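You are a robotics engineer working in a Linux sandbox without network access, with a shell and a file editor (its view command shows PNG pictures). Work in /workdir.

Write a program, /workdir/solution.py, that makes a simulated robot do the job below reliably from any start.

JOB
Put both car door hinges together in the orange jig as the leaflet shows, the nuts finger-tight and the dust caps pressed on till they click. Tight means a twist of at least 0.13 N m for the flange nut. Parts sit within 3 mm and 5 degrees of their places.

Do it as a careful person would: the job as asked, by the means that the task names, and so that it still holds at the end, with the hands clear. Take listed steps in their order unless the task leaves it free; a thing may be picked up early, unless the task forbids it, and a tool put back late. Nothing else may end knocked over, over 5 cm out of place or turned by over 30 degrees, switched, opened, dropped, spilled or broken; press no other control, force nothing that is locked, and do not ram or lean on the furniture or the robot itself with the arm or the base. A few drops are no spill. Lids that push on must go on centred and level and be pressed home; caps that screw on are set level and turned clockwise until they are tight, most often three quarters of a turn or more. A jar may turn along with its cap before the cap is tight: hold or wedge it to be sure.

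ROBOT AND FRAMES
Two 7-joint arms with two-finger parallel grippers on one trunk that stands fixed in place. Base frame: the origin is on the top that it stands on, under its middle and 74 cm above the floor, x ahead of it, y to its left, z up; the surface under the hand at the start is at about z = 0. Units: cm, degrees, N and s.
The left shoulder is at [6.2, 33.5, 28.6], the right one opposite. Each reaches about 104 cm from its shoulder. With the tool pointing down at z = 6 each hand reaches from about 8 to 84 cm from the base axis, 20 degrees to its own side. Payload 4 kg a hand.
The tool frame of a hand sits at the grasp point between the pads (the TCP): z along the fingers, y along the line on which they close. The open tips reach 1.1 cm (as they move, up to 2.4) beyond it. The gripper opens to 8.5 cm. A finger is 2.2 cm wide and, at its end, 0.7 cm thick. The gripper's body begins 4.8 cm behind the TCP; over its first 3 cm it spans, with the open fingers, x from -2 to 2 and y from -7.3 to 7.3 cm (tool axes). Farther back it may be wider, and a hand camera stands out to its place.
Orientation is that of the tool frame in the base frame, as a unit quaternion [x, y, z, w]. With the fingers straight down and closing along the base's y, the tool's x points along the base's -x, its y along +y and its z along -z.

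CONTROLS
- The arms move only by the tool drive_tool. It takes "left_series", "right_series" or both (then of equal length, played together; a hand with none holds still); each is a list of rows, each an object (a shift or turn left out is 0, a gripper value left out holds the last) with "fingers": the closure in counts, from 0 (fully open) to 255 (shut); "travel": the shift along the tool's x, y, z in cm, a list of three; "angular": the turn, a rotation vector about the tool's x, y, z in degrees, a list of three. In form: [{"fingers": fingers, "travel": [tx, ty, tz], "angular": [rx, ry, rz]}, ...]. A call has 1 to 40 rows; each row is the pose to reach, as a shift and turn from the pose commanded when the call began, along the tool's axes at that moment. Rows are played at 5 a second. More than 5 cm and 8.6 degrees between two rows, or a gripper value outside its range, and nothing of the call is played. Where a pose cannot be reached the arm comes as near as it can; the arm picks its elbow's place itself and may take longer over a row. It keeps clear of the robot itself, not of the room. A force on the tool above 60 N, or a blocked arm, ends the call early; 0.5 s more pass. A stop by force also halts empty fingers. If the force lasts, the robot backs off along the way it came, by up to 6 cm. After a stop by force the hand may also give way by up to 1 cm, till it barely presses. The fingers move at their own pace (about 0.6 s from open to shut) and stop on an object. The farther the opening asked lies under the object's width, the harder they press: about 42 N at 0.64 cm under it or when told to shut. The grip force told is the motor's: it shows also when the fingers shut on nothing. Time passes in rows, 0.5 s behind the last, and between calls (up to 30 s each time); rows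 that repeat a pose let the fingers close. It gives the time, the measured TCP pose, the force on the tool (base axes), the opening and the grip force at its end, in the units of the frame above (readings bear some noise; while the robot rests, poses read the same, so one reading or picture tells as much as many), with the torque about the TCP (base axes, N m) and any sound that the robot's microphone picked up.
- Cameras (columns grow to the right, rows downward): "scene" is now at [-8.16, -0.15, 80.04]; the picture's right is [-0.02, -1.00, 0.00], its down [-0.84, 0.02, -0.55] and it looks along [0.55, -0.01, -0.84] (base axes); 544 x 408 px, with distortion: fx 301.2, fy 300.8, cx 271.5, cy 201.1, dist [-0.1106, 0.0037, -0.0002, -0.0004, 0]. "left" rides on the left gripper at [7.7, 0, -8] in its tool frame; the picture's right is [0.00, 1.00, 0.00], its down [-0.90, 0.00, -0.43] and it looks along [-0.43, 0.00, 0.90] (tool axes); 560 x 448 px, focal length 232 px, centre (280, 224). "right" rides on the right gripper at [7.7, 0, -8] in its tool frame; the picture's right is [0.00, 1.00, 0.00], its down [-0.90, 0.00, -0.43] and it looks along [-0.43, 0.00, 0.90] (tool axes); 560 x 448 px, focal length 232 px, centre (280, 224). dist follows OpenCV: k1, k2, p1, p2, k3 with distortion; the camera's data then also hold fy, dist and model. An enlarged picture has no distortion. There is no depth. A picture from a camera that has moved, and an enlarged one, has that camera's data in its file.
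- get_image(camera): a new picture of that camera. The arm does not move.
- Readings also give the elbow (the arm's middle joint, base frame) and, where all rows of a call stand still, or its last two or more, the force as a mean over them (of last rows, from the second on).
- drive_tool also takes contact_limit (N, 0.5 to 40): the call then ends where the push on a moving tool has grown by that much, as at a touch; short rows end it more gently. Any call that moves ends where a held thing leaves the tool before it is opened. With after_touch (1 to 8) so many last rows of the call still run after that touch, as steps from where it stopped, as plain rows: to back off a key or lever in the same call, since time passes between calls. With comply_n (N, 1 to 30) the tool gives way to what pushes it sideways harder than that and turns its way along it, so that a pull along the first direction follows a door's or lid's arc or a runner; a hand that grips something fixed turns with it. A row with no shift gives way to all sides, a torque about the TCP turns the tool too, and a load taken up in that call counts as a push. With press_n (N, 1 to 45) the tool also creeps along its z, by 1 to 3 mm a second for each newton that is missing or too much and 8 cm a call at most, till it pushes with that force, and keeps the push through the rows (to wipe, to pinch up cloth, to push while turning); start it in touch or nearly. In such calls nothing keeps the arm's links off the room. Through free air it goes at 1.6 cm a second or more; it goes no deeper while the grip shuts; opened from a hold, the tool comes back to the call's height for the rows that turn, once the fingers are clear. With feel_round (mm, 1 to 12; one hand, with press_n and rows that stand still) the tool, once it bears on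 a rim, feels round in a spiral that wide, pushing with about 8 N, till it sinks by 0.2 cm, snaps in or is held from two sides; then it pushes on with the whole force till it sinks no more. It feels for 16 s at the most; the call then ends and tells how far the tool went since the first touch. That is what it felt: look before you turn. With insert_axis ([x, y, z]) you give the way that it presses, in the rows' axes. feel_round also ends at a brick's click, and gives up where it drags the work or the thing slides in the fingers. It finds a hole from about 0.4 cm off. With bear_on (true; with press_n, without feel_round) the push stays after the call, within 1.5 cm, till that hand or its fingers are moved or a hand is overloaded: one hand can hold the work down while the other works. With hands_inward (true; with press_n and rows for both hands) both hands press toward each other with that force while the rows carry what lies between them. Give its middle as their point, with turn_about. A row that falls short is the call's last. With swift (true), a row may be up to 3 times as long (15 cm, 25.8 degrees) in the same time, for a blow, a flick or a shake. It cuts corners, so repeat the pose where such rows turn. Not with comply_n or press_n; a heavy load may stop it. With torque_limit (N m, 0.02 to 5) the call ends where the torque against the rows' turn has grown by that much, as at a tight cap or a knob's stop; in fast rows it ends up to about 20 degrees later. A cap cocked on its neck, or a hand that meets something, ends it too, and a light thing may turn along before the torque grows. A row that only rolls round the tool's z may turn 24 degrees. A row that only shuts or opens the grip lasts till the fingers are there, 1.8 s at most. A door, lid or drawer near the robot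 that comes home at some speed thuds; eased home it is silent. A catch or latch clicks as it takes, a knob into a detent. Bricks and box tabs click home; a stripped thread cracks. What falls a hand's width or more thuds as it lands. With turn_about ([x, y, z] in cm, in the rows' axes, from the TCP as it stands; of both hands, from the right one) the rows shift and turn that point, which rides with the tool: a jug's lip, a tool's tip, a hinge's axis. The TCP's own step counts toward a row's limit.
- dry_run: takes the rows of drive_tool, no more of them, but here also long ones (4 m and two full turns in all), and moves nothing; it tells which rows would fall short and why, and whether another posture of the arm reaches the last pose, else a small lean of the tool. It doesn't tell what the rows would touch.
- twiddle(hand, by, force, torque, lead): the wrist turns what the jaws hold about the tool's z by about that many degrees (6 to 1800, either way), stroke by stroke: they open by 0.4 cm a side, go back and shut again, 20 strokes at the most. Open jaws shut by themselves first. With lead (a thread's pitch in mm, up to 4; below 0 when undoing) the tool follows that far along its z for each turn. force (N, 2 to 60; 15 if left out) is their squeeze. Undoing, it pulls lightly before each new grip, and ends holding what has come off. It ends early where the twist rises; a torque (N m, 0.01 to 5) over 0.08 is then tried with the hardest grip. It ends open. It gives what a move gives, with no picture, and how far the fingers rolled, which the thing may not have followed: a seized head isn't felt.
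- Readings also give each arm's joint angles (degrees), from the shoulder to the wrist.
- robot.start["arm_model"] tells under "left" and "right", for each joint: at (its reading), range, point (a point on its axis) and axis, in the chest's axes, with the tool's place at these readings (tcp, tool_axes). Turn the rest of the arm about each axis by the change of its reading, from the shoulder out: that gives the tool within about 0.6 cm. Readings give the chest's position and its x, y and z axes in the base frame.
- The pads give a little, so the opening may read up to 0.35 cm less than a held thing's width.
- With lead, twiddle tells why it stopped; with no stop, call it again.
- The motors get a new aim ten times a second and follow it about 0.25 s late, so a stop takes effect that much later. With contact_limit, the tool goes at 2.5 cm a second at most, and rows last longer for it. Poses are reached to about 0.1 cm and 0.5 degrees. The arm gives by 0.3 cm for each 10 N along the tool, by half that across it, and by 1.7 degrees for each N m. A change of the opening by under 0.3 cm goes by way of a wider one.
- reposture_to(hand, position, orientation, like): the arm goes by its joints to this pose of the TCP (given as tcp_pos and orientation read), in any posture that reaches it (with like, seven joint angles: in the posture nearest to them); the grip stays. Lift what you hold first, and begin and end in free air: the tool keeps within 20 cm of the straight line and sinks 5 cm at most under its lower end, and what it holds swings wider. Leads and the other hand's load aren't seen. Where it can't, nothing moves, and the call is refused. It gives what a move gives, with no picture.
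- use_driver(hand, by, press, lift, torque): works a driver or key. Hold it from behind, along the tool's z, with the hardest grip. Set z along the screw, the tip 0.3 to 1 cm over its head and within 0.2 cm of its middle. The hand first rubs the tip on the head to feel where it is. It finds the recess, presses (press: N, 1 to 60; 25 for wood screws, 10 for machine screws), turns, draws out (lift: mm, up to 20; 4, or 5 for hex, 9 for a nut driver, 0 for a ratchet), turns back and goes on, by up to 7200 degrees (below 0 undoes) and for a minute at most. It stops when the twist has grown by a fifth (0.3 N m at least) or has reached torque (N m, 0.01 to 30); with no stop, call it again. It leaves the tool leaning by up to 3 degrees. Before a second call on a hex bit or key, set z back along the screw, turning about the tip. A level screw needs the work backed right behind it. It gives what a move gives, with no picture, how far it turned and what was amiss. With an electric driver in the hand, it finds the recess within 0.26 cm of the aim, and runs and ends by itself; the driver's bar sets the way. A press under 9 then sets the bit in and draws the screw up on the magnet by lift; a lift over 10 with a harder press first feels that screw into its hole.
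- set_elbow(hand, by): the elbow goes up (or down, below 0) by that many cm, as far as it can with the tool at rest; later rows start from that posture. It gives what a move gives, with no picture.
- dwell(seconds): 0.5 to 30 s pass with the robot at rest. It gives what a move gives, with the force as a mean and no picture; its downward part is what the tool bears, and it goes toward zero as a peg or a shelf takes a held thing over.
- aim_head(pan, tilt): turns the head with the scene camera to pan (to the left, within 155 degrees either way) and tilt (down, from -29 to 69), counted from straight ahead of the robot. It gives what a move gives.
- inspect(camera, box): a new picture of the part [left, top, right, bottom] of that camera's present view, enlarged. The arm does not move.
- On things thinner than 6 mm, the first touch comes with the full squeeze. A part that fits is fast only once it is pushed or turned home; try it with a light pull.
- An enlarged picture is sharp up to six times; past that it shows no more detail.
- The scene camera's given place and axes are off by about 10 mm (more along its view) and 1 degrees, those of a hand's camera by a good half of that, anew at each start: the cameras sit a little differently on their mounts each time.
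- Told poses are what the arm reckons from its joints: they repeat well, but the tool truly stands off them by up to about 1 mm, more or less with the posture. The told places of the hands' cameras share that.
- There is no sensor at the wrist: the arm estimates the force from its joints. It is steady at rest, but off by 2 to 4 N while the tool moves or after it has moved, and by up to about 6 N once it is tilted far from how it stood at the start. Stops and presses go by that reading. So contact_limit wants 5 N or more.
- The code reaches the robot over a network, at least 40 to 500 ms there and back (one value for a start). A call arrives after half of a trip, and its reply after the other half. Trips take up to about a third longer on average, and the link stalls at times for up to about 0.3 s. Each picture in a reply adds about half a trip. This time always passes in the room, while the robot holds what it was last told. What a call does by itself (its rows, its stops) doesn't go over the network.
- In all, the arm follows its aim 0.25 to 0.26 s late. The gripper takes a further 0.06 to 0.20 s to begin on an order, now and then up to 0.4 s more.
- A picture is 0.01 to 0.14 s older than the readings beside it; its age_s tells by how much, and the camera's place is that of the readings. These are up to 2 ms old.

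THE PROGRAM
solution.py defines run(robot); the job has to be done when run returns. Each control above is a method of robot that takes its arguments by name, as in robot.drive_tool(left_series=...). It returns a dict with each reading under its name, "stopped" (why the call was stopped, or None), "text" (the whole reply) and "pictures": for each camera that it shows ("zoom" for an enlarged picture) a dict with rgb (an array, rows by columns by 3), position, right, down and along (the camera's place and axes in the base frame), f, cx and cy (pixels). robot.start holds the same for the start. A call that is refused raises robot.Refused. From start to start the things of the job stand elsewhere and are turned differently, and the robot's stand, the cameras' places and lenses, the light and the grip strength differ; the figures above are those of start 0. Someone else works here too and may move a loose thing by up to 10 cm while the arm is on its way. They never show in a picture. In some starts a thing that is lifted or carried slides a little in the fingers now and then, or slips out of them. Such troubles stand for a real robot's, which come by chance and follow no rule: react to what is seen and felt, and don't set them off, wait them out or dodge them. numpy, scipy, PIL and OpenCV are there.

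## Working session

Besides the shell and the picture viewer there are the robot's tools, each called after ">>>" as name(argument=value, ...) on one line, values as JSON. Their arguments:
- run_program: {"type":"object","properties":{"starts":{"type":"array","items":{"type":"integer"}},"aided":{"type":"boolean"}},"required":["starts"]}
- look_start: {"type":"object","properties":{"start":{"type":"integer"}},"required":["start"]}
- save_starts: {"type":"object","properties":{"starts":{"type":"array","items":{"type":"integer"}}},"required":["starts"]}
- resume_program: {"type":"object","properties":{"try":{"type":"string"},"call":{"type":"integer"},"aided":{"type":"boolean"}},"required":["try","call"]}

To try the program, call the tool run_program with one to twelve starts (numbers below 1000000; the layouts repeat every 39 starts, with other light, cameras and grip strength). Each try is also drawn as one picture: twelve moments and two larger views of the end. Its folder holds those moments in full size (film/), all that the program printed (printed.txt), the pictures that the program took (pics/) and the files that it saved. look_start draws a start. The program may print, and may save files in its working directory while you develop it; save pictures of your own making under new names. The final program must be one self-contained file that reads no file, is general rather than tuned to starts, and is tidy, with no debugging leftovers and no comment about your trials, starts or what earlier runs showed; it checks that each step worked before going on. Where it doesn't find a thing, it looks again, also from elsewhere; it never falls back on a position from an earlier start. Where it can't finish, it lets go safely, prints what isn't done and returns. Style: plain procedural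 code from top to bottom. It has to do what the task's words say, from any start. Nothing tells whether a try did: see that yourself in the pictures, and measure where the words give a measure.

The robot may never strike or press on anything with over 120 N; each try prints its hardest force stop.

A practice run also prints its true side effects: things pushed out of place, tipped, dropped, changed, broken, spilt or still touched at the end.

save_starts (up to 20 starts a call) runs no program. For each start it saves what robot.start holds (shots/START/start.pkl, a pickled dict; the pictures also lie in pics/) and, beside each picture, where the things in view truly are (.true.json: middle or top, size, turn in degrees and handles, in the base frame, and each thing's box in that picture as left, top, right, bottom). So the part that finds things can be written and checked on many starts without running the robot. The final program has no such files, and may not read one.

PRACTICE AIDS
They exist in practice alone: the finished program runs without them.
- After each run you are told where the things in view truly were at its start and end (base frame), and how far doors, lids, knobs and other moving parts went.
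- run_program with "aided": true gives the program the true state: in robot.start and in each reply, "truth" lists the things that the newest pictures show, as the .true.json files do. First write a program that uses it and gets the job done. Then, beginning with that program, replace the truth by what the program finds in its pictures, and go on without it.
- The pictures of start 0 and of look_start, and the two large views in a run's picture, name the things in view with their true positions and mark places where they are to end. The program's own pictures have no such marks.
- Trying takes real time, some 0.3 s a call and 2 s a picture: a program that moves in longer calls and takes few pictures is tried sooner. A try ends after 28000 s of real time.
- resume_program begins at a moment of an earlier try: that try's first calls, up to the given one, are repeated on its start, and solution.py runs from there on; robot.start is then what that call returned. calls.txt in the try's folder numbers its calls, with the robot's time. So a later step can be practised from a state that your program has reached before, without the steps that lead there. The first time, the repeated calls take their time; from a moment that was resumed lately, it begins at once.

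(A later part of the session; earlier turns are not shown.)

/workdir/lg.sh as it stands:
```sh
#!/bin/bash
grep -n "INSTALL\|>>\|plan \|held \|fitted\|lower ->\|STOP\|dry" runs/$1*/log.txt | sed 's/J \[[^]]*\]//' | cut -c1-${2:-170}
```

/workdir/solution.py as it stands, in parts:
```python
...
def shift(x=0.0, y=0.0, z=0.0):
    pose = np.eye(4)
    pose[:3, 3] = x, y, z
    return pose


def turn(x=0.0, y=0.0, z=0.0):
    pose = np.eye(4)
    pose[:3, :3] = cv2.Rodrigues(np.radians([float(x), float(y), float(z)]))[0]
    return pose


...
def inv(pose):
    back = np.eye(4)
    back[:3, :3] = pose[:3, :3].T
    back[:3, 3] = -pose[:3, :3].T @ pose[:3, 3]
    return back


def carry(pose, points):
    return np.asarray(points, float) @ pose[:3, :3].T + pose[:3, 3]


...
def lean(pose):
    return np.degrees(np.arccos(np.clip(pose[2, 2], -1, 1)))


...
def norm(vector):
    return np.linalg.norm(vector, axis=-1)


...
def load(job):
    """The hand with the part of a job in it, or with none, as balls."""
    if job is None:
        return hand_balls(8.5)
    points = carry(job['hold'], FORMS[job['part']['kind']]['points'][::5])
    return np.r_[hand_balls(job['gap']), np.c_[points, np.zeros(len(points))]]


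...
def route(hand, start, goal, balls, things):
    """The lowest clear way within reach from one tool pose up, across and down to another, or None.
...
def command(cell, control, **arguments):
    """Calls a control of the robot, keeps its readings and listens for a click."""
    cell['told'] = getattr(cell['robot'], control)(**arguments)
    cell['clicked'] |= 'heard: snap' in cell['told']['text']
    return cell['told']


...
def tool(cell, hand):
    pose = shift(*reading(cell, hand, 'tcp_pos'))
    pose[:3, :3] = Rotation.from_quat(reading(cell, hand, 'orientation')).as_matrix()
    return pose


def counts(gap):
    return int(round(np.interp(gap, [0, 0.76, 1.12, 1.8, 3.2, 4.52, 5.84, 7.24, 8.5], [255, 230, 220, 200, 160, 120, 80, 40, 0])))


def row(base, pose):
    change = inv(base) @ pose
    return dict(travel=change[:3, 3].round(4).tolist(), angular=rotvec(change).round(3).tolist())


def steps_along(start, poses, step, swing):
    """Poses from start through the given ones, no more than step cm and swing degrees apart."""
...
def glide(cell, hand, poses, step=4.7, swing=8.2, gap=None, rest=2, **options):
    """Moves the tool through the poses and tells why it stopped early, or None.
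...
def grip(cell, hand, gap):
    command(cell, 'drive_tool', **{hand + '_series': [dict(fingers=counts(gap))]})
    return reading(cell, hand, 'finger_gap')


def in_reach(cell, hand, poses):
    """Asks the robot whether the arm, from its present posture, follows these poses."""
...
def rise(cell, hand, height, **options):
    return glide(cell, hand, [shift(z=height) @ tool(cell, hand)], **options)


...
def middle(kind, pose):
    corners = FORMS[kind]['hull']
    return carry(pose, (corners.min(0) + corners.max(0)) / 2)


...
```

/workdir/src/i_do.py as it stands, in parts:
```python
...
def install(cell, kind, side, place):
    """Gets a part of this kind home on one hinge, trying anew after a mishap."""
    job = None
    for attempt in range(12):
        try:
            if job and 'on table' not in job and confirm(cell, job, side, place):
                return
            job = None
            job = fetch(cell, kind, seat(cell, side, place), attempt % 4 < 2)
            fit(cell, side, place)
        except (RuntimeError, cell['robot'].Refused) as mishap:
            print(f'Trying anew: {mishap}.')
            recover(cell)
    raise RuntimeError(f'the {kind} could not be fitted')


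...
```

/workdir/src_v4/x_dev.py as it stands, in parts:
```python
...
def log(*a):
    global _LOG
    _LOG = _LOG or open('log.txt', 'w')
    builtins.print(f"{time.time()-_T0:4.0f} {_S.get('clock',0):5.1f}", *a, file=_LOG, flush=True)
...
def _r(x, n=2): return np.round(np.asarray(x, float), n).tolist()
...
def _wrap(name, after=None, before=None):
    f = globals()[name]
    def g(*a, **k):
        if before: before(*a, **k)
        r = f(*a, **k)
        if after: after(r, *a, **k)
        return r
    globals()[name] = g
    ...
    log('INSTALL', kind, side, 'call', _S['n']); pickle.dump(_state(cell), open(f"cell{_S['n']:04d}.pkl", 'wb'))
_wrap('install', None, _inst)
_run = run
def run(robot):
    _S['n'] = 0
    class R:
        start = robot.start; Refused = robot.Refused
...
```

```bash
cd /workdir && cat > src/x_drop.py <<'EOF'


# ======== practice drops
_D = dict(left=0, rng=None)
_travel0, _install0 = travel, install
def install(cell, kind, side, place):
    if _D['rng'] is None:
        _D['rng'] = np.random.default_rng(int(abs(cell['jig']['pose'][0, 3]) * 1000))
    _D['left'] = DROPS.get(kind, 0)
    return _install0(cell, kind, side, place)
def travel(cell, hand, goal, **options):
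    job = cell['held']
    if job and 'direct' in job and _D['left'] > 0 and traceback.extract_stack()[-2].name == 'insert':
        _D['left'] -= 1
        rng = _D['rng']
        spot = carry(cell['jig']['pose'], (rng.uniform(-12, 12), rng.uniform(-4, 10), 0))
        aim = goal.copy(); aim[:2, 3] = spot[:2]; aim = shift(z=0) @ aim @ turn(z=rng.uniform(-40, 40))
        aim[2, 3] = max(aim[2, 3], 10.5)
        way = route(hand, tool(cell, hand), aim, load(job), cell['things'])
        if way and in_reach(cell, hand, way):
            steps = steps_along(tool(cell, hand), way, 4.7, 8.2)
            if len(steps) > 6:
                glide(cell, hand, steps[:-5], rest=0); steps = steps[-5:]
            base = tool(cell, hand); steps = steps_along(base, steps, 4.5, 8)
            k = len(steps) - rng.integers(0, 3)
            rows = [row(base, p) | (dict(fingers=counts(job['gap'])) if i >= k else {}) for i, p in enumerate(steps + [steps[-1]] * 4)]
            command(cell, 'drive_tool', **{hand + '_series': rows})
            cell['aim'][hand] = tool(cell, hand)[:3, 3]
            rise(cell, hand, 2); grip(cell, hand, 0)
            raise RuntimeError(f"DROP {job['part']['kind']} at jig {carry(inv(cell['jig']['pose']), spot)[:2].round()}")
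    return _travel0(cell, hand, goal, **options)
EOF
python3 - <<'EOF'
p='/workdir/src/x_dev.py'; s=open(p).read()
if '_studied' not in s:
    s=s.replace("_wrap('install', None, _inst)","""_wrap('install', None, _inst)
def _studied(r, cell, views, kind, spot):
    tr = [(t['centre'], t['tilt']) for t in _S.get('truth') or [] if dict(body='body', blue='blue', yellow='yellow', bush='bush', nut='nut', cap='cap')[kind] in t['name'] and norm(np.subtract(t['centre'], spot)[:2]) < 9]
    log('  studied', kind, _r(spot, 1), 'none' if 'pose' not in r else f"{_r(middle(kind, r['pose']))} l{lean(r['pose']):.0f} s {r['share']:.2f} e {r['evidence']:.2f}", 'truth', tr)
_wrap('tumbled', _studied)""")
    open(p,'w').write(s)
EOF
sed -i 's/lower ->\\|STOP/lower ->\\|studied\\|STOP/' lg.sh
echo "DROPS = dict(body=4, blue=4, yellow=4, bush=1, nut=2, cap=2)" > src/x_n.py
sed -i '1i\\' src/x_n.py; sed -i 's/for attempt in range(12):/for attempt in range(12):/' src/i_do.py
./mk.sh x_n x_drop x_dev && sed -i 's/for attempt in range(12):/for attempt in range(16):/' solution.py
```

```text
1992 solution.py
```

>>> run_program(starts=[263,261,256,236], aided=true)

```text
start 263: the program ran to its end; ended at 1350 s after 472 calls; force stops 0; side effects: none; picture: runs/026_start263/film.png
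truly, at the start (base frame, cm): body leaf middle [18.2, 21.9, 2.2], turned 174.0 degrees; blue dotted door leaf middle [52.2, 18.9, 2.0], turned 42.0 degrees; flanged bush middle [28.7, 26.9, 2.0], turned 95.0 degrees; flanged bush middle [29.2, 21.5, 2.0], turned 95.0 degrees; body leaf middle [19.1, -5.1, 2.2], turned 98.0 degrees; yellow dotted door leaf middle [51.8, -41.7, 2.0], turned 130.0 degrees; flanged bush middle [16.1, -26.6, 2.0], turned 97.0 degrees; flanged bush middle [16.8, -32.0, 2.0], turned 97.0 degrees; flange nut middle [14.4, 35.9, 0.5], turned -179.0 degrees; dust cap middle [27.9, 11.2, 1.8], turned -131.0 degrees; flange nut middle [36.5, -5.2, 0.5], turned -17.0 degrees; dust cap middle [34.6, -45.2, 0.8], turned -78.0 degrees; leaflet middle [51.9, -11.8, 13.3], turned -88.0 degrees; peg board middle [31.6, 24.4, 1.1], turned -85.0 degrees; peg board middle [19.1, -29.0, 1.1], turned -83.0 degrees
truly, at the end (base frame, cm): body leaf middle [32.6, -17.9, 1.9], turned -58.0 degrees; blue dotted door leaf middle [52.2, 18.9, 2.0], turned 42.0 degrees; flanged bush middle [28.7, 26.9, 2.0], turned 95.0 degrees; flanged bush middle [29.2, 21.5, 2.0], turned 95.0 degrees; body leaf middle [29.4, 5.0, 4.4], turned -90.0 degrees; yellow dotted door leaf middle [51.8, -41.7, 2.0], turned 130.0 degrees; flanged bush middle [16.1, -26.6, 2.0], turned 97.0 degrees; flanged bush middle [16.8, -32.0, 2.0], turned 97.0 degrees; flange nut middle [14.4, 35.9, 0.5], turned -179.0 degrees; dust cap middle [11.5, -14.0, 0.8], turned -161.0 degrees; flange nut middle [40.1, -7.5, 0.5], turned -124.0 degrees; dust cap middle [34.6, -45.2, 0.8], turned -78.0 degrees
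168 Trying anew: DROP body at jig [-2. 10.].
230 Trying anew: DROP body at jig [2. 3.].
297 Trying anew: DROP body at jig [-11.   1.].
642 Trying anew: DROP body at jig [6. 8.].
922 Trying anew: there is no way to grasp the body.
949 Trying anew: there is no way to grasp the body.
976 Trying anew: there is no way to grasp the body.
1002 Trying anew: there is no way to grasp the body.
1030 Trying anew: there is no way to grasp the body.
1056 Trying anew: there is no way to grasp the body.
1080 Trying anew: there is no way to grasp the body.
1105 Trying anew: there is no way to grasp the body.
1132 Trying anew: there is no way to grasp the body.
1160 Trying anew: there is no way to grasp the body.
1186 Trying anew: there is no way to grasp the body.
1213 Trying anew: there is no way to grasp the body.
1242 Trying anew: there is no way to grasp the body.
1270 Trying anew: there is no way to grasp the body.
1300 Trying anew: there is no way to grasp the body.
1328 Trying anew: there is no way to grasp the body.
1343 Stopped: the body could not be fitted. Not done: right body leaf, left lower bush, right lower bush, left door leaf, right door leaf, left upper bush, right upper bush, left flange nut, right flange nut, left dust cap, right dust cap
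end 1350.3 real 1967

start 261: the program ran to its end; ended at 1040 s after 440 calls; force stops 0; side effects: none; picture: runs/026_start261/film.png
truly, at the start (base frame, cm): body leaf middle [38.0, -2.8, 2.2], turned -48.0 degrees; blue dotted door leaf middle [17.2, 36.2, 2.0], turned 99.0 degrees; flanged bush middle [19.0, 25.3, 2.0], turned 80.0 degrees; flanged bush middle [18.0, 20.0, 2.0], turned 80.0 degrees; body leaf middle [15.8, -35.5, 2.2], turned -99.0 degrees; yellow dotted door leaf middle [43.8, -40.4, 2.0], turned -82.0 degrees; flanged bush middle [25.7, -24.6, 2.0], turned 112.0 degrees; flanged bush middle [27.7, -29.6, 2.0], turned 112.0 degrees; flange nut middle [41.6, 31.1, 0.5], turned 62.0 degrees; dust cap middle [43.2, 36.1, 0.8], turned 65.0 degrees; flange nut middle [11.3, -24.9, 0.5], turned -120.0 degrees; dust cap middle [19.2, -5.4, 0.8], turned -95.0 degrees; leaflet middle [56.1, -6.4, 13.3], turned -97.0 degrees; peg board middle [21.2, 22.2, 1.1], turned -100.0 degrees; peg board middle [29.2, -26.1, 1.1], turned -68.0 degrees
truly, at the end (base frame, cm): body leaf middle [21.6, -5.0, 1.6], turned 119.0 degrees; blue dotted door leaf middle [17.2, 36.2, 2.0], turned 99.0 degrees; flanged bush middle [19.0, 25.3, 2.0], turned 80.0 degrees; flanged bush middle [18.0, 20.0, 2.0], turned 80.0 degrees; body leaf middle [29.4, 5.0, 4.4], turned -90.0 degrees; yellow dotted door leaf middle [43.8, -40.4, 2.0], turned -82.0 degrees; flanged bush middle [25.7, -24.6, 2.0], turned 112.0 degrees; flanged bush middle [27.7, -29.6, 2.0], turned 112.0 degrees; flange nut middle [41.6, 31.1, 0.5], turned 62.0 degrees; dust cap middle [43.2, 36.1, 0.8], turned 65.0 degrees; flange nut middle [11.3, -24.9, 0.5],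 turned -120.0 degrees
113 Trying anew: DROP body at jig [-1.  6.].
202 Trying anew: DROP body at jig [1. 7.].
288 Trying anew: DROP body at jig [-2.  9.].
364 Trying anew: stopped in row 7 (right hand): the held thing left the tool; the commanded pose is now the measured one.
392 Trying anew: DROP body at jig [-3.  1.].
563 Trying anew: DROP body at jig [ 6. -3.].
752 Trying anew: DROP body at jig [-4.  0.].
806 Trying anew: there is no way to grasp the body.
824 Trying anew: there is no way to grasp the body.
841 Trying anew: there is no way to grasp the body.
857 Trying anew: there is no way to grasp the body.
875 Trying anew: there is no way to grasp the body.
893 Trying anew: there is no way to grasp the body.
910 Trying anew: there is no way to grasp the body.
929 Trying anew: there is no way to grasp the body.
944 Trying anew: there is no way to grasp the body.
962 Trying anew: there is no way to grasp the body.
979 Trying anew: there is no way to grasp the body.
994 Trying anew: there is no way to grasp the body.
1009 Trying anew: there is no way to grasp the body.
1025 Trying anew: there is no way to grasp the body.
1025 Stopped: the body could not be fitted. Not done: right body leaf, left lower bush, right lower bush, left door leaf, right door leaf, left upper bush, right upper bush, left flange nut, right flange nut, left dust cap, right dust cap
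end 1040.4 real 1542

start 256: the program ran to its end; ended at 1562 s after 563 calls; force stops 0; side effects: none; picture: runs/026_start256/film.png
truly, at the start (base frame, cm): body leaf middle [46.4, 29.1, 2.2], turned 5.0 degrees; blue dotted door leaf middle [23.9, 15.1, 2.0], turned 88.0 degrees; flanged bush middle [31.9, 30.8, 2.0], turned 81.0 degrees; flanged bush middle [31.1, 25.4, 2.0], turned 81.0 degrees; body leaf middle [20.7, -23.7, 2.2], turned -21.0 degrees; yellow dotted door leaf middle [39.4, -17.1, 2.0], turned 59.0 degrees; flanged bush middle [36.0, -34.5, 2.0], turned 105.0 degrees; flanged bush middle [37.5, -39.7, 2.0], turned 105.0 degrees; flange nut middle [11.5, 26.6, 0.5], turned 172.0 degrees; dust cap middle [41.4, -2.7, 0.8], turned -154.0 degrees; flange nut middle [24.5, -3.1, 1.5], turned 37.0 degrees; dust cap middle [37.0, -9.3, 0.8], turned -68.0 degrees; leaflet middle [62.3, -8.0, 13.3], turned -95.0 degrees; peg board middle [34.2, 27.7, 1.1], turned -99.0 degrees; peg board middle [39.4, -36.4, 1.1], turned -75.0 degrees
truly, at the end (base frame, cm): body leaf middle [29.4, 0.0, 4.4], turned -90.0 degrees; blue dotted door leaf middle [23.9, 15.1, 2.0], turned 88.0 degrees; flanged bush middle [31.9, 30.8, 2.0], turned 81.0 degrees; flanged bush middle [31.1, 25.4, 2.0], turned 81.0 degrees; body leaf middle [26.0, -8.1, 2.6], turned 23.0 degrees; yellow dotted door leaf middle [35.3, 15.5, 2.0], turned 122.0 degrees; flanged bush middle [36.0, -34.5, 2.0], turned 105.0 degrees; flanged bush middle [37.5, -39.7, 2.0], turned 105.0 degrees; flange nut middle [11.5, 26.6, 0.5], turned 172.0 degrees; dust cap middle [45.4, 5.0, 0.8], turned -155.0 degrees; flange nut middle [15.4, 0.9, 0.5], turned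 60.0 degrees; dust cap middle [43.5, 13.0, 0.8], turned -34.0 degrees
135 Trying anew: DROP body at jig [3. 8.].
213 Trying anew: DROP body at jig [4. 1.].
249 Trying anew: DROP body at jig [8. 9.].
359 Trying anew: DROP body at jig [-4.  3.].
585 Trying anew: DROP body at jig [2. 8.].
1021 Trying anew: DROP body at jig [-10.   9.].
1182 Trying anew: DROP body at jig [7. 5.].
1242 Trying anew: there is no way to grasp the body.
1267 Trying anew: there is no way to grasp the body.
1291 Trying anew: there is no way to grasp the body.
1316 Trying anew: there is no way to grasp the body.
1341 Trying anew: there is no way to grasp the body.
1365 Trying anew: there is no way to grasp the body.
1390 Trying anew: there is no way to grasp the body.
1415 Trying anew: there is no way to grasp the body.
1440 Trying anew: there is no way to grasp the body.
1465 Trying anew: there is no way to grasp the body.
1491 Trying anew: there is no way to grasp the body.
1515 Trying anew: there is no way to grasp the body.
1541 Trying anew: there is no way to grasp the body.
1556 Stopped: the body could not be fitted. Not done: right body leaf, left lower bush, right lower bush, left door leaf, right door leaf, left upper bush, right upper bush, left flange nut, right flange nut, left dust cap, right dust cap
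end 1561.5 real 2185

start 236: the program ran to its end; ended at 747 s after 249 calls; force stops 0; side effects: none; picture: runs/026_start236/film.png
truly, at the start (base frame, cm): body leaf middle [14.7, 19.3, 2.2], turned 138.0 degrees; blue dotted door leaf middle [43.6, 6.8, 2.0], turned -155.0 degrees; flanged bush middle [29.2, 24.3, 2.0], turned 116.0 degrees; flanged bush middle [31.6, 19.5, 2.0], turned 116.0 degrees; body leaf middle [19.4, 3.2, 2.2], turned 132.0 degrees; yellow dotted door leaf middle [20.1, -19.3, 2.0], turned 92.0 degrees; flanged bush middle [30.5, -26.0, 2.0], turned 103.0 degrees; flanged bush middle [31.7, -31.3, 2.0], turned 103.0 degrees; flange nut middle [29.5, 34.9, 0.5], turned -167.0 degrees; dust cap middle [21.1, 10.9, 0.8], turned 93.0 degrees; flange nut middle [43.6, -9.2, 0.5], turned -114.0 degrees; dust cap middle [21.8, -29.5, 0.8], turned 105.0 degrees; leaflet middle [61.8, 11.1, 13.3], turned -95.0 degrees; peg board middle [32.8, 23.1, 1.1], turned -64.0 degrees; peg board middle [33.8, -28.0, 1.1], turned -77.0 degrees
truly, at the end (base frame, cm): body leaf middle [20.8, -4.1, 2.7], turned 26.0 degrees; blue dotted door leaf middle [43.6, 6.8, 2.0], turned -155.0 degrees; flanged bush middle [29.2, 24.3, 2.0], turned 116.0 degrees; flanged bush middle [31.6, 19.5, 2.0], turned 116.0 degrees; body leaf middle [25.8, -17.3, 1.9], turned -3.0 degrees; yellow dotted door leaf middle [49.4, -22.0, 2.0], turned 120.0 degrees; flanged bush middle [30.5, -26.0, 2.0], turned 103.0 degrees; flanged bush middle [31.7, -31.3, 2.0], turned 103.0 degrees; flange nut middle [29.5, 34.9, 0.5], turned -167.0 degrees; dust cap middle [21.1, 10.9, 0.8], turned 93.0 degrees; flange nut middle [43.6, -9.2, 0.5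], turned -114.0 degrees; dust cap middle [21.8, -29.5, 0.8], turned 105.0 degrees
109 Trying anew: DROP body at jig [-9.  0.].
185 Trying anew: DROP body at jig [5. 0.].
253 Trying anew: something is in the way on the table.
284 Trying anew: DROP body at jig [ 9. -1.].
404 Trying anew: there is no way to grasp the body.
435 Trying anew: there is no way to grasp the body.
465 Trying anew: there is no way to grasp the body.
495 Trying anew: there is no way to grasp the body.
526 Trying anew: there is no way to grasp the body.
554 Trying anew: there is no way to grasp the body.
579 Trying anew: there is no way to grasp the body.
608 Trying anew: there is no way to grasp the body.
639 Trying anew: there is no way to grasp the body.
667 Trying anew: there is no way to grasp the body.
698 Trying anew: there is no way to grasp the body.
727 Trying anew: there is no way to grasp the body.
742 Stopped: the body could not be fitted. Not done: left body leaf, right body leaf, left lower bush, right lower bush, left door leaf, right door leaf, left upper bush, right upper bush, left flange nut, right flange nut, left dust cap, right dust cap
end 747.2 real 1157
```

```bash
cd /workdir; for s in 263 261 256 236; do echo "== $s"; grep -h "INSTALL\|>>\|plan body\|studied" runs/026_start$s/log.txt | awk '/no way/{n++} n<2' | sed 's/^ *[0-9]* *//; s/plan body/P/; s/cost /c/; s/Trying anew: //' | awk '{k=$2" "$6" "$7" "$8; if ($2=="P" && k==p) next; p=k; print}' | cut -c1-150; done
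```

```text
== 263
113.1 INSTALL body -1 call 51
143.7   P [19.76, -4.97, -0.0] h98 l0 right c5.5 w0.58 g1.48 tilt 0/0 True
168.5 >> DROP body at jig [-2. 10.].
191.9   studied body [38.0, 0.7, 0.0] [38.72, 1.69, 2.09] l90 s 0.52 e 0.18 truth [([38.7, 1.6, 2.2], 90)]
191.9   P [18.44, 22.51, -0.0] h174 l0 right c3.9 w0.58 g1.48 tilt 0/0 True
229.7 >> DROP body at jig [2. 3.].
238.8   P [24.34, 10.35, 3.52] h-167 l0 right c3.8 w0.58 g1.48 tilt 0/0 True
257.3   studied body [24.5, 9.7, 5.7] [24.41, 9.71, 6.78] l0 s 0.54 e 0.20 truth [([24.4, 9.7, 6.8], 0)]
257.3   P [24.25, 10.36, 4.57] h-166 l0 right c2.9 w0.58 g1.48 tilt 0/0 True
297.0 >> DROP body at jig [-11.   1.].
320.9   studied body [25.8, 11.6, 0.0] [25.84, 8.85, 4.75] l145 s 0.29 e -0.19 truth [([24.6, 8.9, 6.8], 0)]
451.3   P [36.71, 2.72, 2.74] h-117 l90 right c12.4 w1.18 g2.08 tilt 0/0 False
511.8   studied body [17.4, 6.2, 0.0] [17.94, 7.15, 1.5] l107 s 0.43 e 0.08 truth [([18.0, 7.2, 1.5], 107)]
511.8   P [9.37, 15.95, 2.78] h-90 l90 right c20.4 w1.18 g2.08 tilt 50/40 False
559.1   studied body [11.4, 16.1, 2.1] [11.46, 16.0, 2.12] l90 s 0.41 e 0.07 truth [([11.5, 16.0, 2.2], 90)]
559.1   P [9.25, 15.99, 2.79] h-90 l90 right c20.8 w1.18 g2.08 tilt 50/40 False
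615.0   P [44.75, 26.03, 0.0] h-90 l0 left c4.5 w0.58 g1.48 tilt 0/0 True
625.2   P [44.72, 26.13, 0.0] h-87 l0 left c2.3 w0.58 g1.48 tilt 0/0 True
642.4 >> DROP body at jig [6. 8.].
665.1   studied body [38.1, -3.4, 0.0] [38.77, -3.12, 2.79] l71 s 0.53 e 0.19 truth [([38.8, -3.2, 2.7], 72)]
665.1   P [37.92, -0.98, 2.71] h-159 l71 left c20.8 w1.18 g2.08 tilt 24/51 False
728.0   P [12.0, -14.32, 0.0] h60 l0 left c5.7 w0.58 g1.48 tilt 0/0 True
732.2   P [11.76, -14.15, 0.0] h61 l0 left c4.5 w0.58 g1.48 tilt 0/0 True
760.8 INSTALL body 1 call 344
813.0   P [20.16, 7.1, 1.71] h-87 l107 left c22.7 w6.32 g7.22 tilt 44/10 False
861.4   P [35.6, -19.17, 1.66] h-70 l106 left c9.6 w6.32 g7.22 tilt 12/12 False
888.8   studied body [33.4, -20.0, 1.7] [32.62, -17.75, 1.92] l92 s 0.41 e 0.04 truth [([32.6, -17.9, 1.9], 90)]
921.6 >> there is no way to grasp the body.
== 261
75.9 INSTALL body -1 call 37
75.9   P [37.45, -3.11, 0.0] h-48 l0 right c3.9 w0.58 g1.48 tilt 0/0 True
83.7   P [37.49, -3.21, 0.0] h-49 l0 right c2.5 w0.58 g1.48 tilt 0/0 True
91.3   P [37.47, -3.21, 0.0] h-48 l0 right c2.5 w0.58 g1.48 tilt 0/0 True
96.0   P [37.48, -3.19, 0.0] h-49 l0 right c2.5 w0.58 g1.48 tilt 0/0 True
113.2 >> DROP body at jig [-1.  6.].
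133.1   studied body [36.1, -0.5, 0.0] [36.59, -0.48, 2.1] l91 s 0.52 e 0.18 truth [([36.6, -0.5, 2.2], 90)]
133.1   P [15.32, -35.33, -0.0] h-99 l0 right c12.4 w6.32 g7.22 tilt 30/30 False
165.6   P [17.76, -28.82, -0.0] h-95 l0 left c4.7 w0.58 g1.48 tilt 0/0 True
185.0   P [17.68, -28.85, -0.0] h-96 l0 left c2.5 w0.58 g1.48 tilt 0/0 True
201.7 >> DROP body at jig [1. 7.].
209.2   P [28.06, -1.62, 2.22] h-158 l0 left c2.8 w0.58 g1.48 tilt 0/0 True
227.4   studied body [28.3, -2.2, 4.4] [28.06, -2.24, 5.06] l23 s 0.45 e 0.03 truth [([36.6, -0.5, 2.2], 90), ([27.9, -2.1, 4.9], 23)]
227.4   P [28.59, -1.65, 2.89] h-147 l23 left c7.4 w0.58 g1.48 tilt 11/20 False
270.8   P [36.86, 22.39, 0.0] h-120 l0 left c3.5 w0.58 g1.48 tilt 0/0 True
288.0 >> DROP body at jig [-2.  9.].
309.2   studied body [33.2, 0.6, 0.0] [33.07, 2.31, 4.16] l80 s 0.41 e 0.02 truth [([36.7, -0.6, 2.2], 90), ([32.9, 2.4, 4.1], 81)]
309.2   P [33.73, 0.13, 3.76] h-56 l80 right c12.7 w0.58 g1.48 tilt 40/40 False
364.4 >> stopped in row 7 (right hand): the held thing left the tool; the commanded pose is now the measured one.
368.2   P [44.55, 3.64, 0.0] h164 l0 right c4.0 w0.58 g1.48 tilt 0/0 True
391.5 >> DROP body at jig [-3.  1.].
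412.1   studied body [17.5, 7.3, 0.0] [18.59, 7.48, 1.89] l90 s 0.48 e 0.14 truth [([18.6, 7.5, 1.9], 90)]
412.1   P [19.93, 5.62, 1.55] h-158 l90 right c24.3 w0.58 g1.48 tilt 43/60 False
468.3   P [3.44, 16.64, 0.0] h-180 l0 right c6.0 w0.58 g1.48 tilt 0/0 True
497.9 INSTALL body 1 call 254
497.9   P [34.51, -0.54, 2.8] h-90 l91 left c27.5 w1.18 g2.08 tilt 30/61 False
542.5   P [37.43, 21.4, 0.0] h-0 l0 left c3.0 w0.58 g1.48 tilt 0/0 True
563.2 >> DROP body at jig [ 6. -3.].
583.6   studied body [17.1, -10.8, 0.0] [16.8, -10.1, 1.71] l107 s 0.42 e 0.08 truth [([16.8, -10.1, 1.5], 107)]
583.6   P [18.05, -8.17, 1.92] h-28 l107 left c22.4 w6.32 g7.22 tilt 44/10 False
653.1   P [35.26, 21.26, 1.66] h110 l106 left c21.2 w6.32 g7.22 tilt 50/56 False
669.1   studied body [37.4, 22.1, 1.7] [38.27, 20.21, 1.9] l90 s 0.44 e 0.09 truth [([38.1, 20.3, 1.9], 90)]
669.1   P [36.08, 19.56, 1.55] h121 l90 left c21.9 w0.58 g1.48 tilt 65/30 False
727.8   P [40.05, 1.74, 0.0] h60 l0 left c5.8 w0.58 g1.48 tilt 0/0 True
735.1   P [40.26, 1.73, 0.0] h59 l0 left c3.3 w0.58 g1.48 tilt 0/0 True
752.5 >> DROP body at jig [-4.  0.].
773.9   studied body [21.6, -6.4, 0.0] [21.66, -5.05, 1.64] l107 s 0.45 e 0.12 truth [([21.6, -5.0, 1.6], 107)]
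805.8 >> there is no way to grasp the body.
== 256
104.1 INSTALL body -1 call 42
104.1   P [20.48, -24.45, 0.0] h-22 l0 left c5.0 w0.58 g1.48 tilt 0/0 True
135.4 >> DROP body at jig [3. 8.].
164.8   studied body [35.7, -5.7, 0.0] [36.02, -4.0, 2.18] l91 s 0.62 e 0.28 truth [([36.1, -4.0, 2.2], 90)]
164.8   P [46.41, 28.33, 0.0] h5 l0 left c3.0 w0.58 g1.48 tilt 0/0 True
193.5   P [46.42, 28.35, 0.0] h4 l0 left c2.5 w0.58 g1.48 tilt 0/0 True
212.8 >> DROP body at jig [4. 1.].
221.7   P [14.46, -1.61, 0.0] h128 l0 left c7.1 w0.58 g1.13 tilt 0/0 True
249.2 >> DROP body at jig [8. 9.].
277.6   studied body [37.3, -12.3, 0.0] [37.67, -12.98, 3.07] l79 s 0.57 e 0.22 truth [([37.8, -12.9, 3.0], 79), ([36.1, -4.0, 2.2], 90)]
277.6   P [35.48, -12.28, 3.3] h-107 l79 right c17.5 w1.18 g2.08 tilt 40/39 False
335.3   P [43.05, 13.52, 0.0] h-150 l0 right c3.6 w0.58 g1.48 tilt 0/0 True
339.8   P [43.14, 13.43, 0.0] h-151 l0 right c2.5 w0.58 g1.48 tilt 0/0 True
359.4 >> DROP body at jig [-4.  3.].
390.0   studied body [28.0, -3.5, 0.0] [28.31, -2.11, 5.05] l65 s 0.55 e 0.11 truth [([28.4, -2.0, 5.0], 67), ([36.1, -4.0, 2.2], 90)]
390.0   P [26.03, -2.01, 4.73] h-92 l65 right c13.2 w6.32 g7.22 tilt 40/25 False
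495.1   P [42.72, 12.95, 0.0] h-90 l0 right c3.1 w0.58 g1.48 tilt 0/0 True
498.9   P [42.59, 12.94, 0.0] h-89 l0 right c2.4 w0.58 g1.48 tilt 0/0 True
524.5 INSTALL body 1 call 236
524.5   P [33.85, -4.01, 2.87] h-88 l91 right c18.4 w1.18 g2.08 tilt 40/51 False
559.2   P [42.81, 13.28, 0.0] h-120 l0 right c3.9 w0.58 g1.48 tilt 0/0 True
584.7 >> DROP body at jig [2. 8.].
593.7   P [35.33, -9.24, 0.0] h90 l0 right c9.0 w1.18 g2.08 tilt 0/0 True
622.1   studied body [34.7, -9.2, 2.2] [39.51, -9.14, 1.48] l108 s 0.42 e 0.08 truth [([39.5, -9.0, 1.5], 107)]
690.6   studied cap [35.7, -9.3, 1.0] [35.46, -9.16, 0.87] l0 s 0.68 e 0.30 truth [([41.4, -2.7, 0.8], 0), ([35.5, -9.0, 0.8], 0)]
846.1   P [41.77, -9.6, 1.72] h-94 l108 right c23.8 w6.32 g7.22 tilt 42/11 False
898.7   P [43.58, -22.25, 1.66] h-70 l106 left c21.5 w6.32 g7.22 tilt 41/66 False
935.1   studied body [41.4, -23.1, 1.7] [40.66, -21.28, 1.92] l89 s 0.41 e 0.05 truth [([40.7, -21.3, 1.9], 90)]
935.1   P [42.84, -20.62, 1.51] h-57 l89 right c24.1 w0.58 g1.48 tilt 44/59 False
994.6   P [40.74, -5.06, 0.0] h-90 l0 right c2.9 w0.58 g1.48 tilt 0/0 True
1020.8 >> DROP body at jig [-10.   9.].
1049.7   studied body [37.3, 11.3, 0.0] [37.04, 10.54, 1.62] l107 s 0.46 e 0.10 truth [([37.0, 10.6, 1.6], 107)]
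1049.7   P [34.75, 10.2, 1.73] h100 l107 left c27.8 w6.32 g7.22 tilt 56/60 False
1105.8   studied body [37.0, 10.5, 1.6] [36.94, 10.5, 1.62] l106 s 0.43 e 0.07 truth [([37.0, 10.6, 1.6], 107)]
1105.8   P [34.65, 10.15, 1.68] h100 l106 left c25.8 w6.32 g7.22 tilt 57/58 False
1158.5   P [41.08, -15.63, 0.0] h-30 l0 left c4.2 w0.58 g1.48 tilt 0/0 True
1163.3   P [41.05, -15.75, -0.0] h-29 l0 left c2.4 w0.58 g1.48 tilt 0/0 True
1181.8 >> DROP body at jig [7. 5.].
1208.5   studied body [27.0, -6.6, 0.0] [25.94, -8.09, 2.67] l106 s 0.48 e 0.08 truth [([29.4, 0.0, 4.4], 0), ([26.0, -8.1, 2.6], 107)]
1241.8 >> there is no way to grasp the body.
== 236
85.7 INSTALL body -1 call 38
85.7   P [19.65, 3.34, 0.0] h133 l0 right c4.7 w0.58 g1.48 tilt 0/0 True
109.3 >> DROP body at jig [-9.  0.].
130.3   studied body [9.7, 4.6, 0.0] [10.64, 4.89, 2.33] l90 s 0.49 e 0.16 truth [([10.8, 5.1, 2.2], 90)]
130.3   P [14.9, 19.5, 0.0] h138 l0 right c5.4 w0.58 g1.48 tilt 0/0 True
185.3 >> DROP body at jig [5. 0.].
211.7   studied body [20.8, -6.1, 0.0] [20.66, -4.27, 2.99] l95 s 0.36 e 0.01 truth [([20.8, -4.1, 2.7], 94)]
211.7   P [8.72, 3.76, 3.01] h-60 l90 right c19.4 w1.18 g2.08 tilt 40/50 False
252.7 >> something is in the way on the table.
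259.6   P [48.41, -21.22, 0.0] h-153 l0 right c3.2 w0.58 g1.48 tilt 0/0 True
283.6 >> DROP body at jig [ 9. -1.].
307.3   studied body [26.4, -17.4, -0.0] [25.66, -17.44, 2.01] l90 s 0.45 e 0.11 truth [([25.8, -17.3, 1.9], 90)]
404.0 >> there is no way to grasp the body.
```

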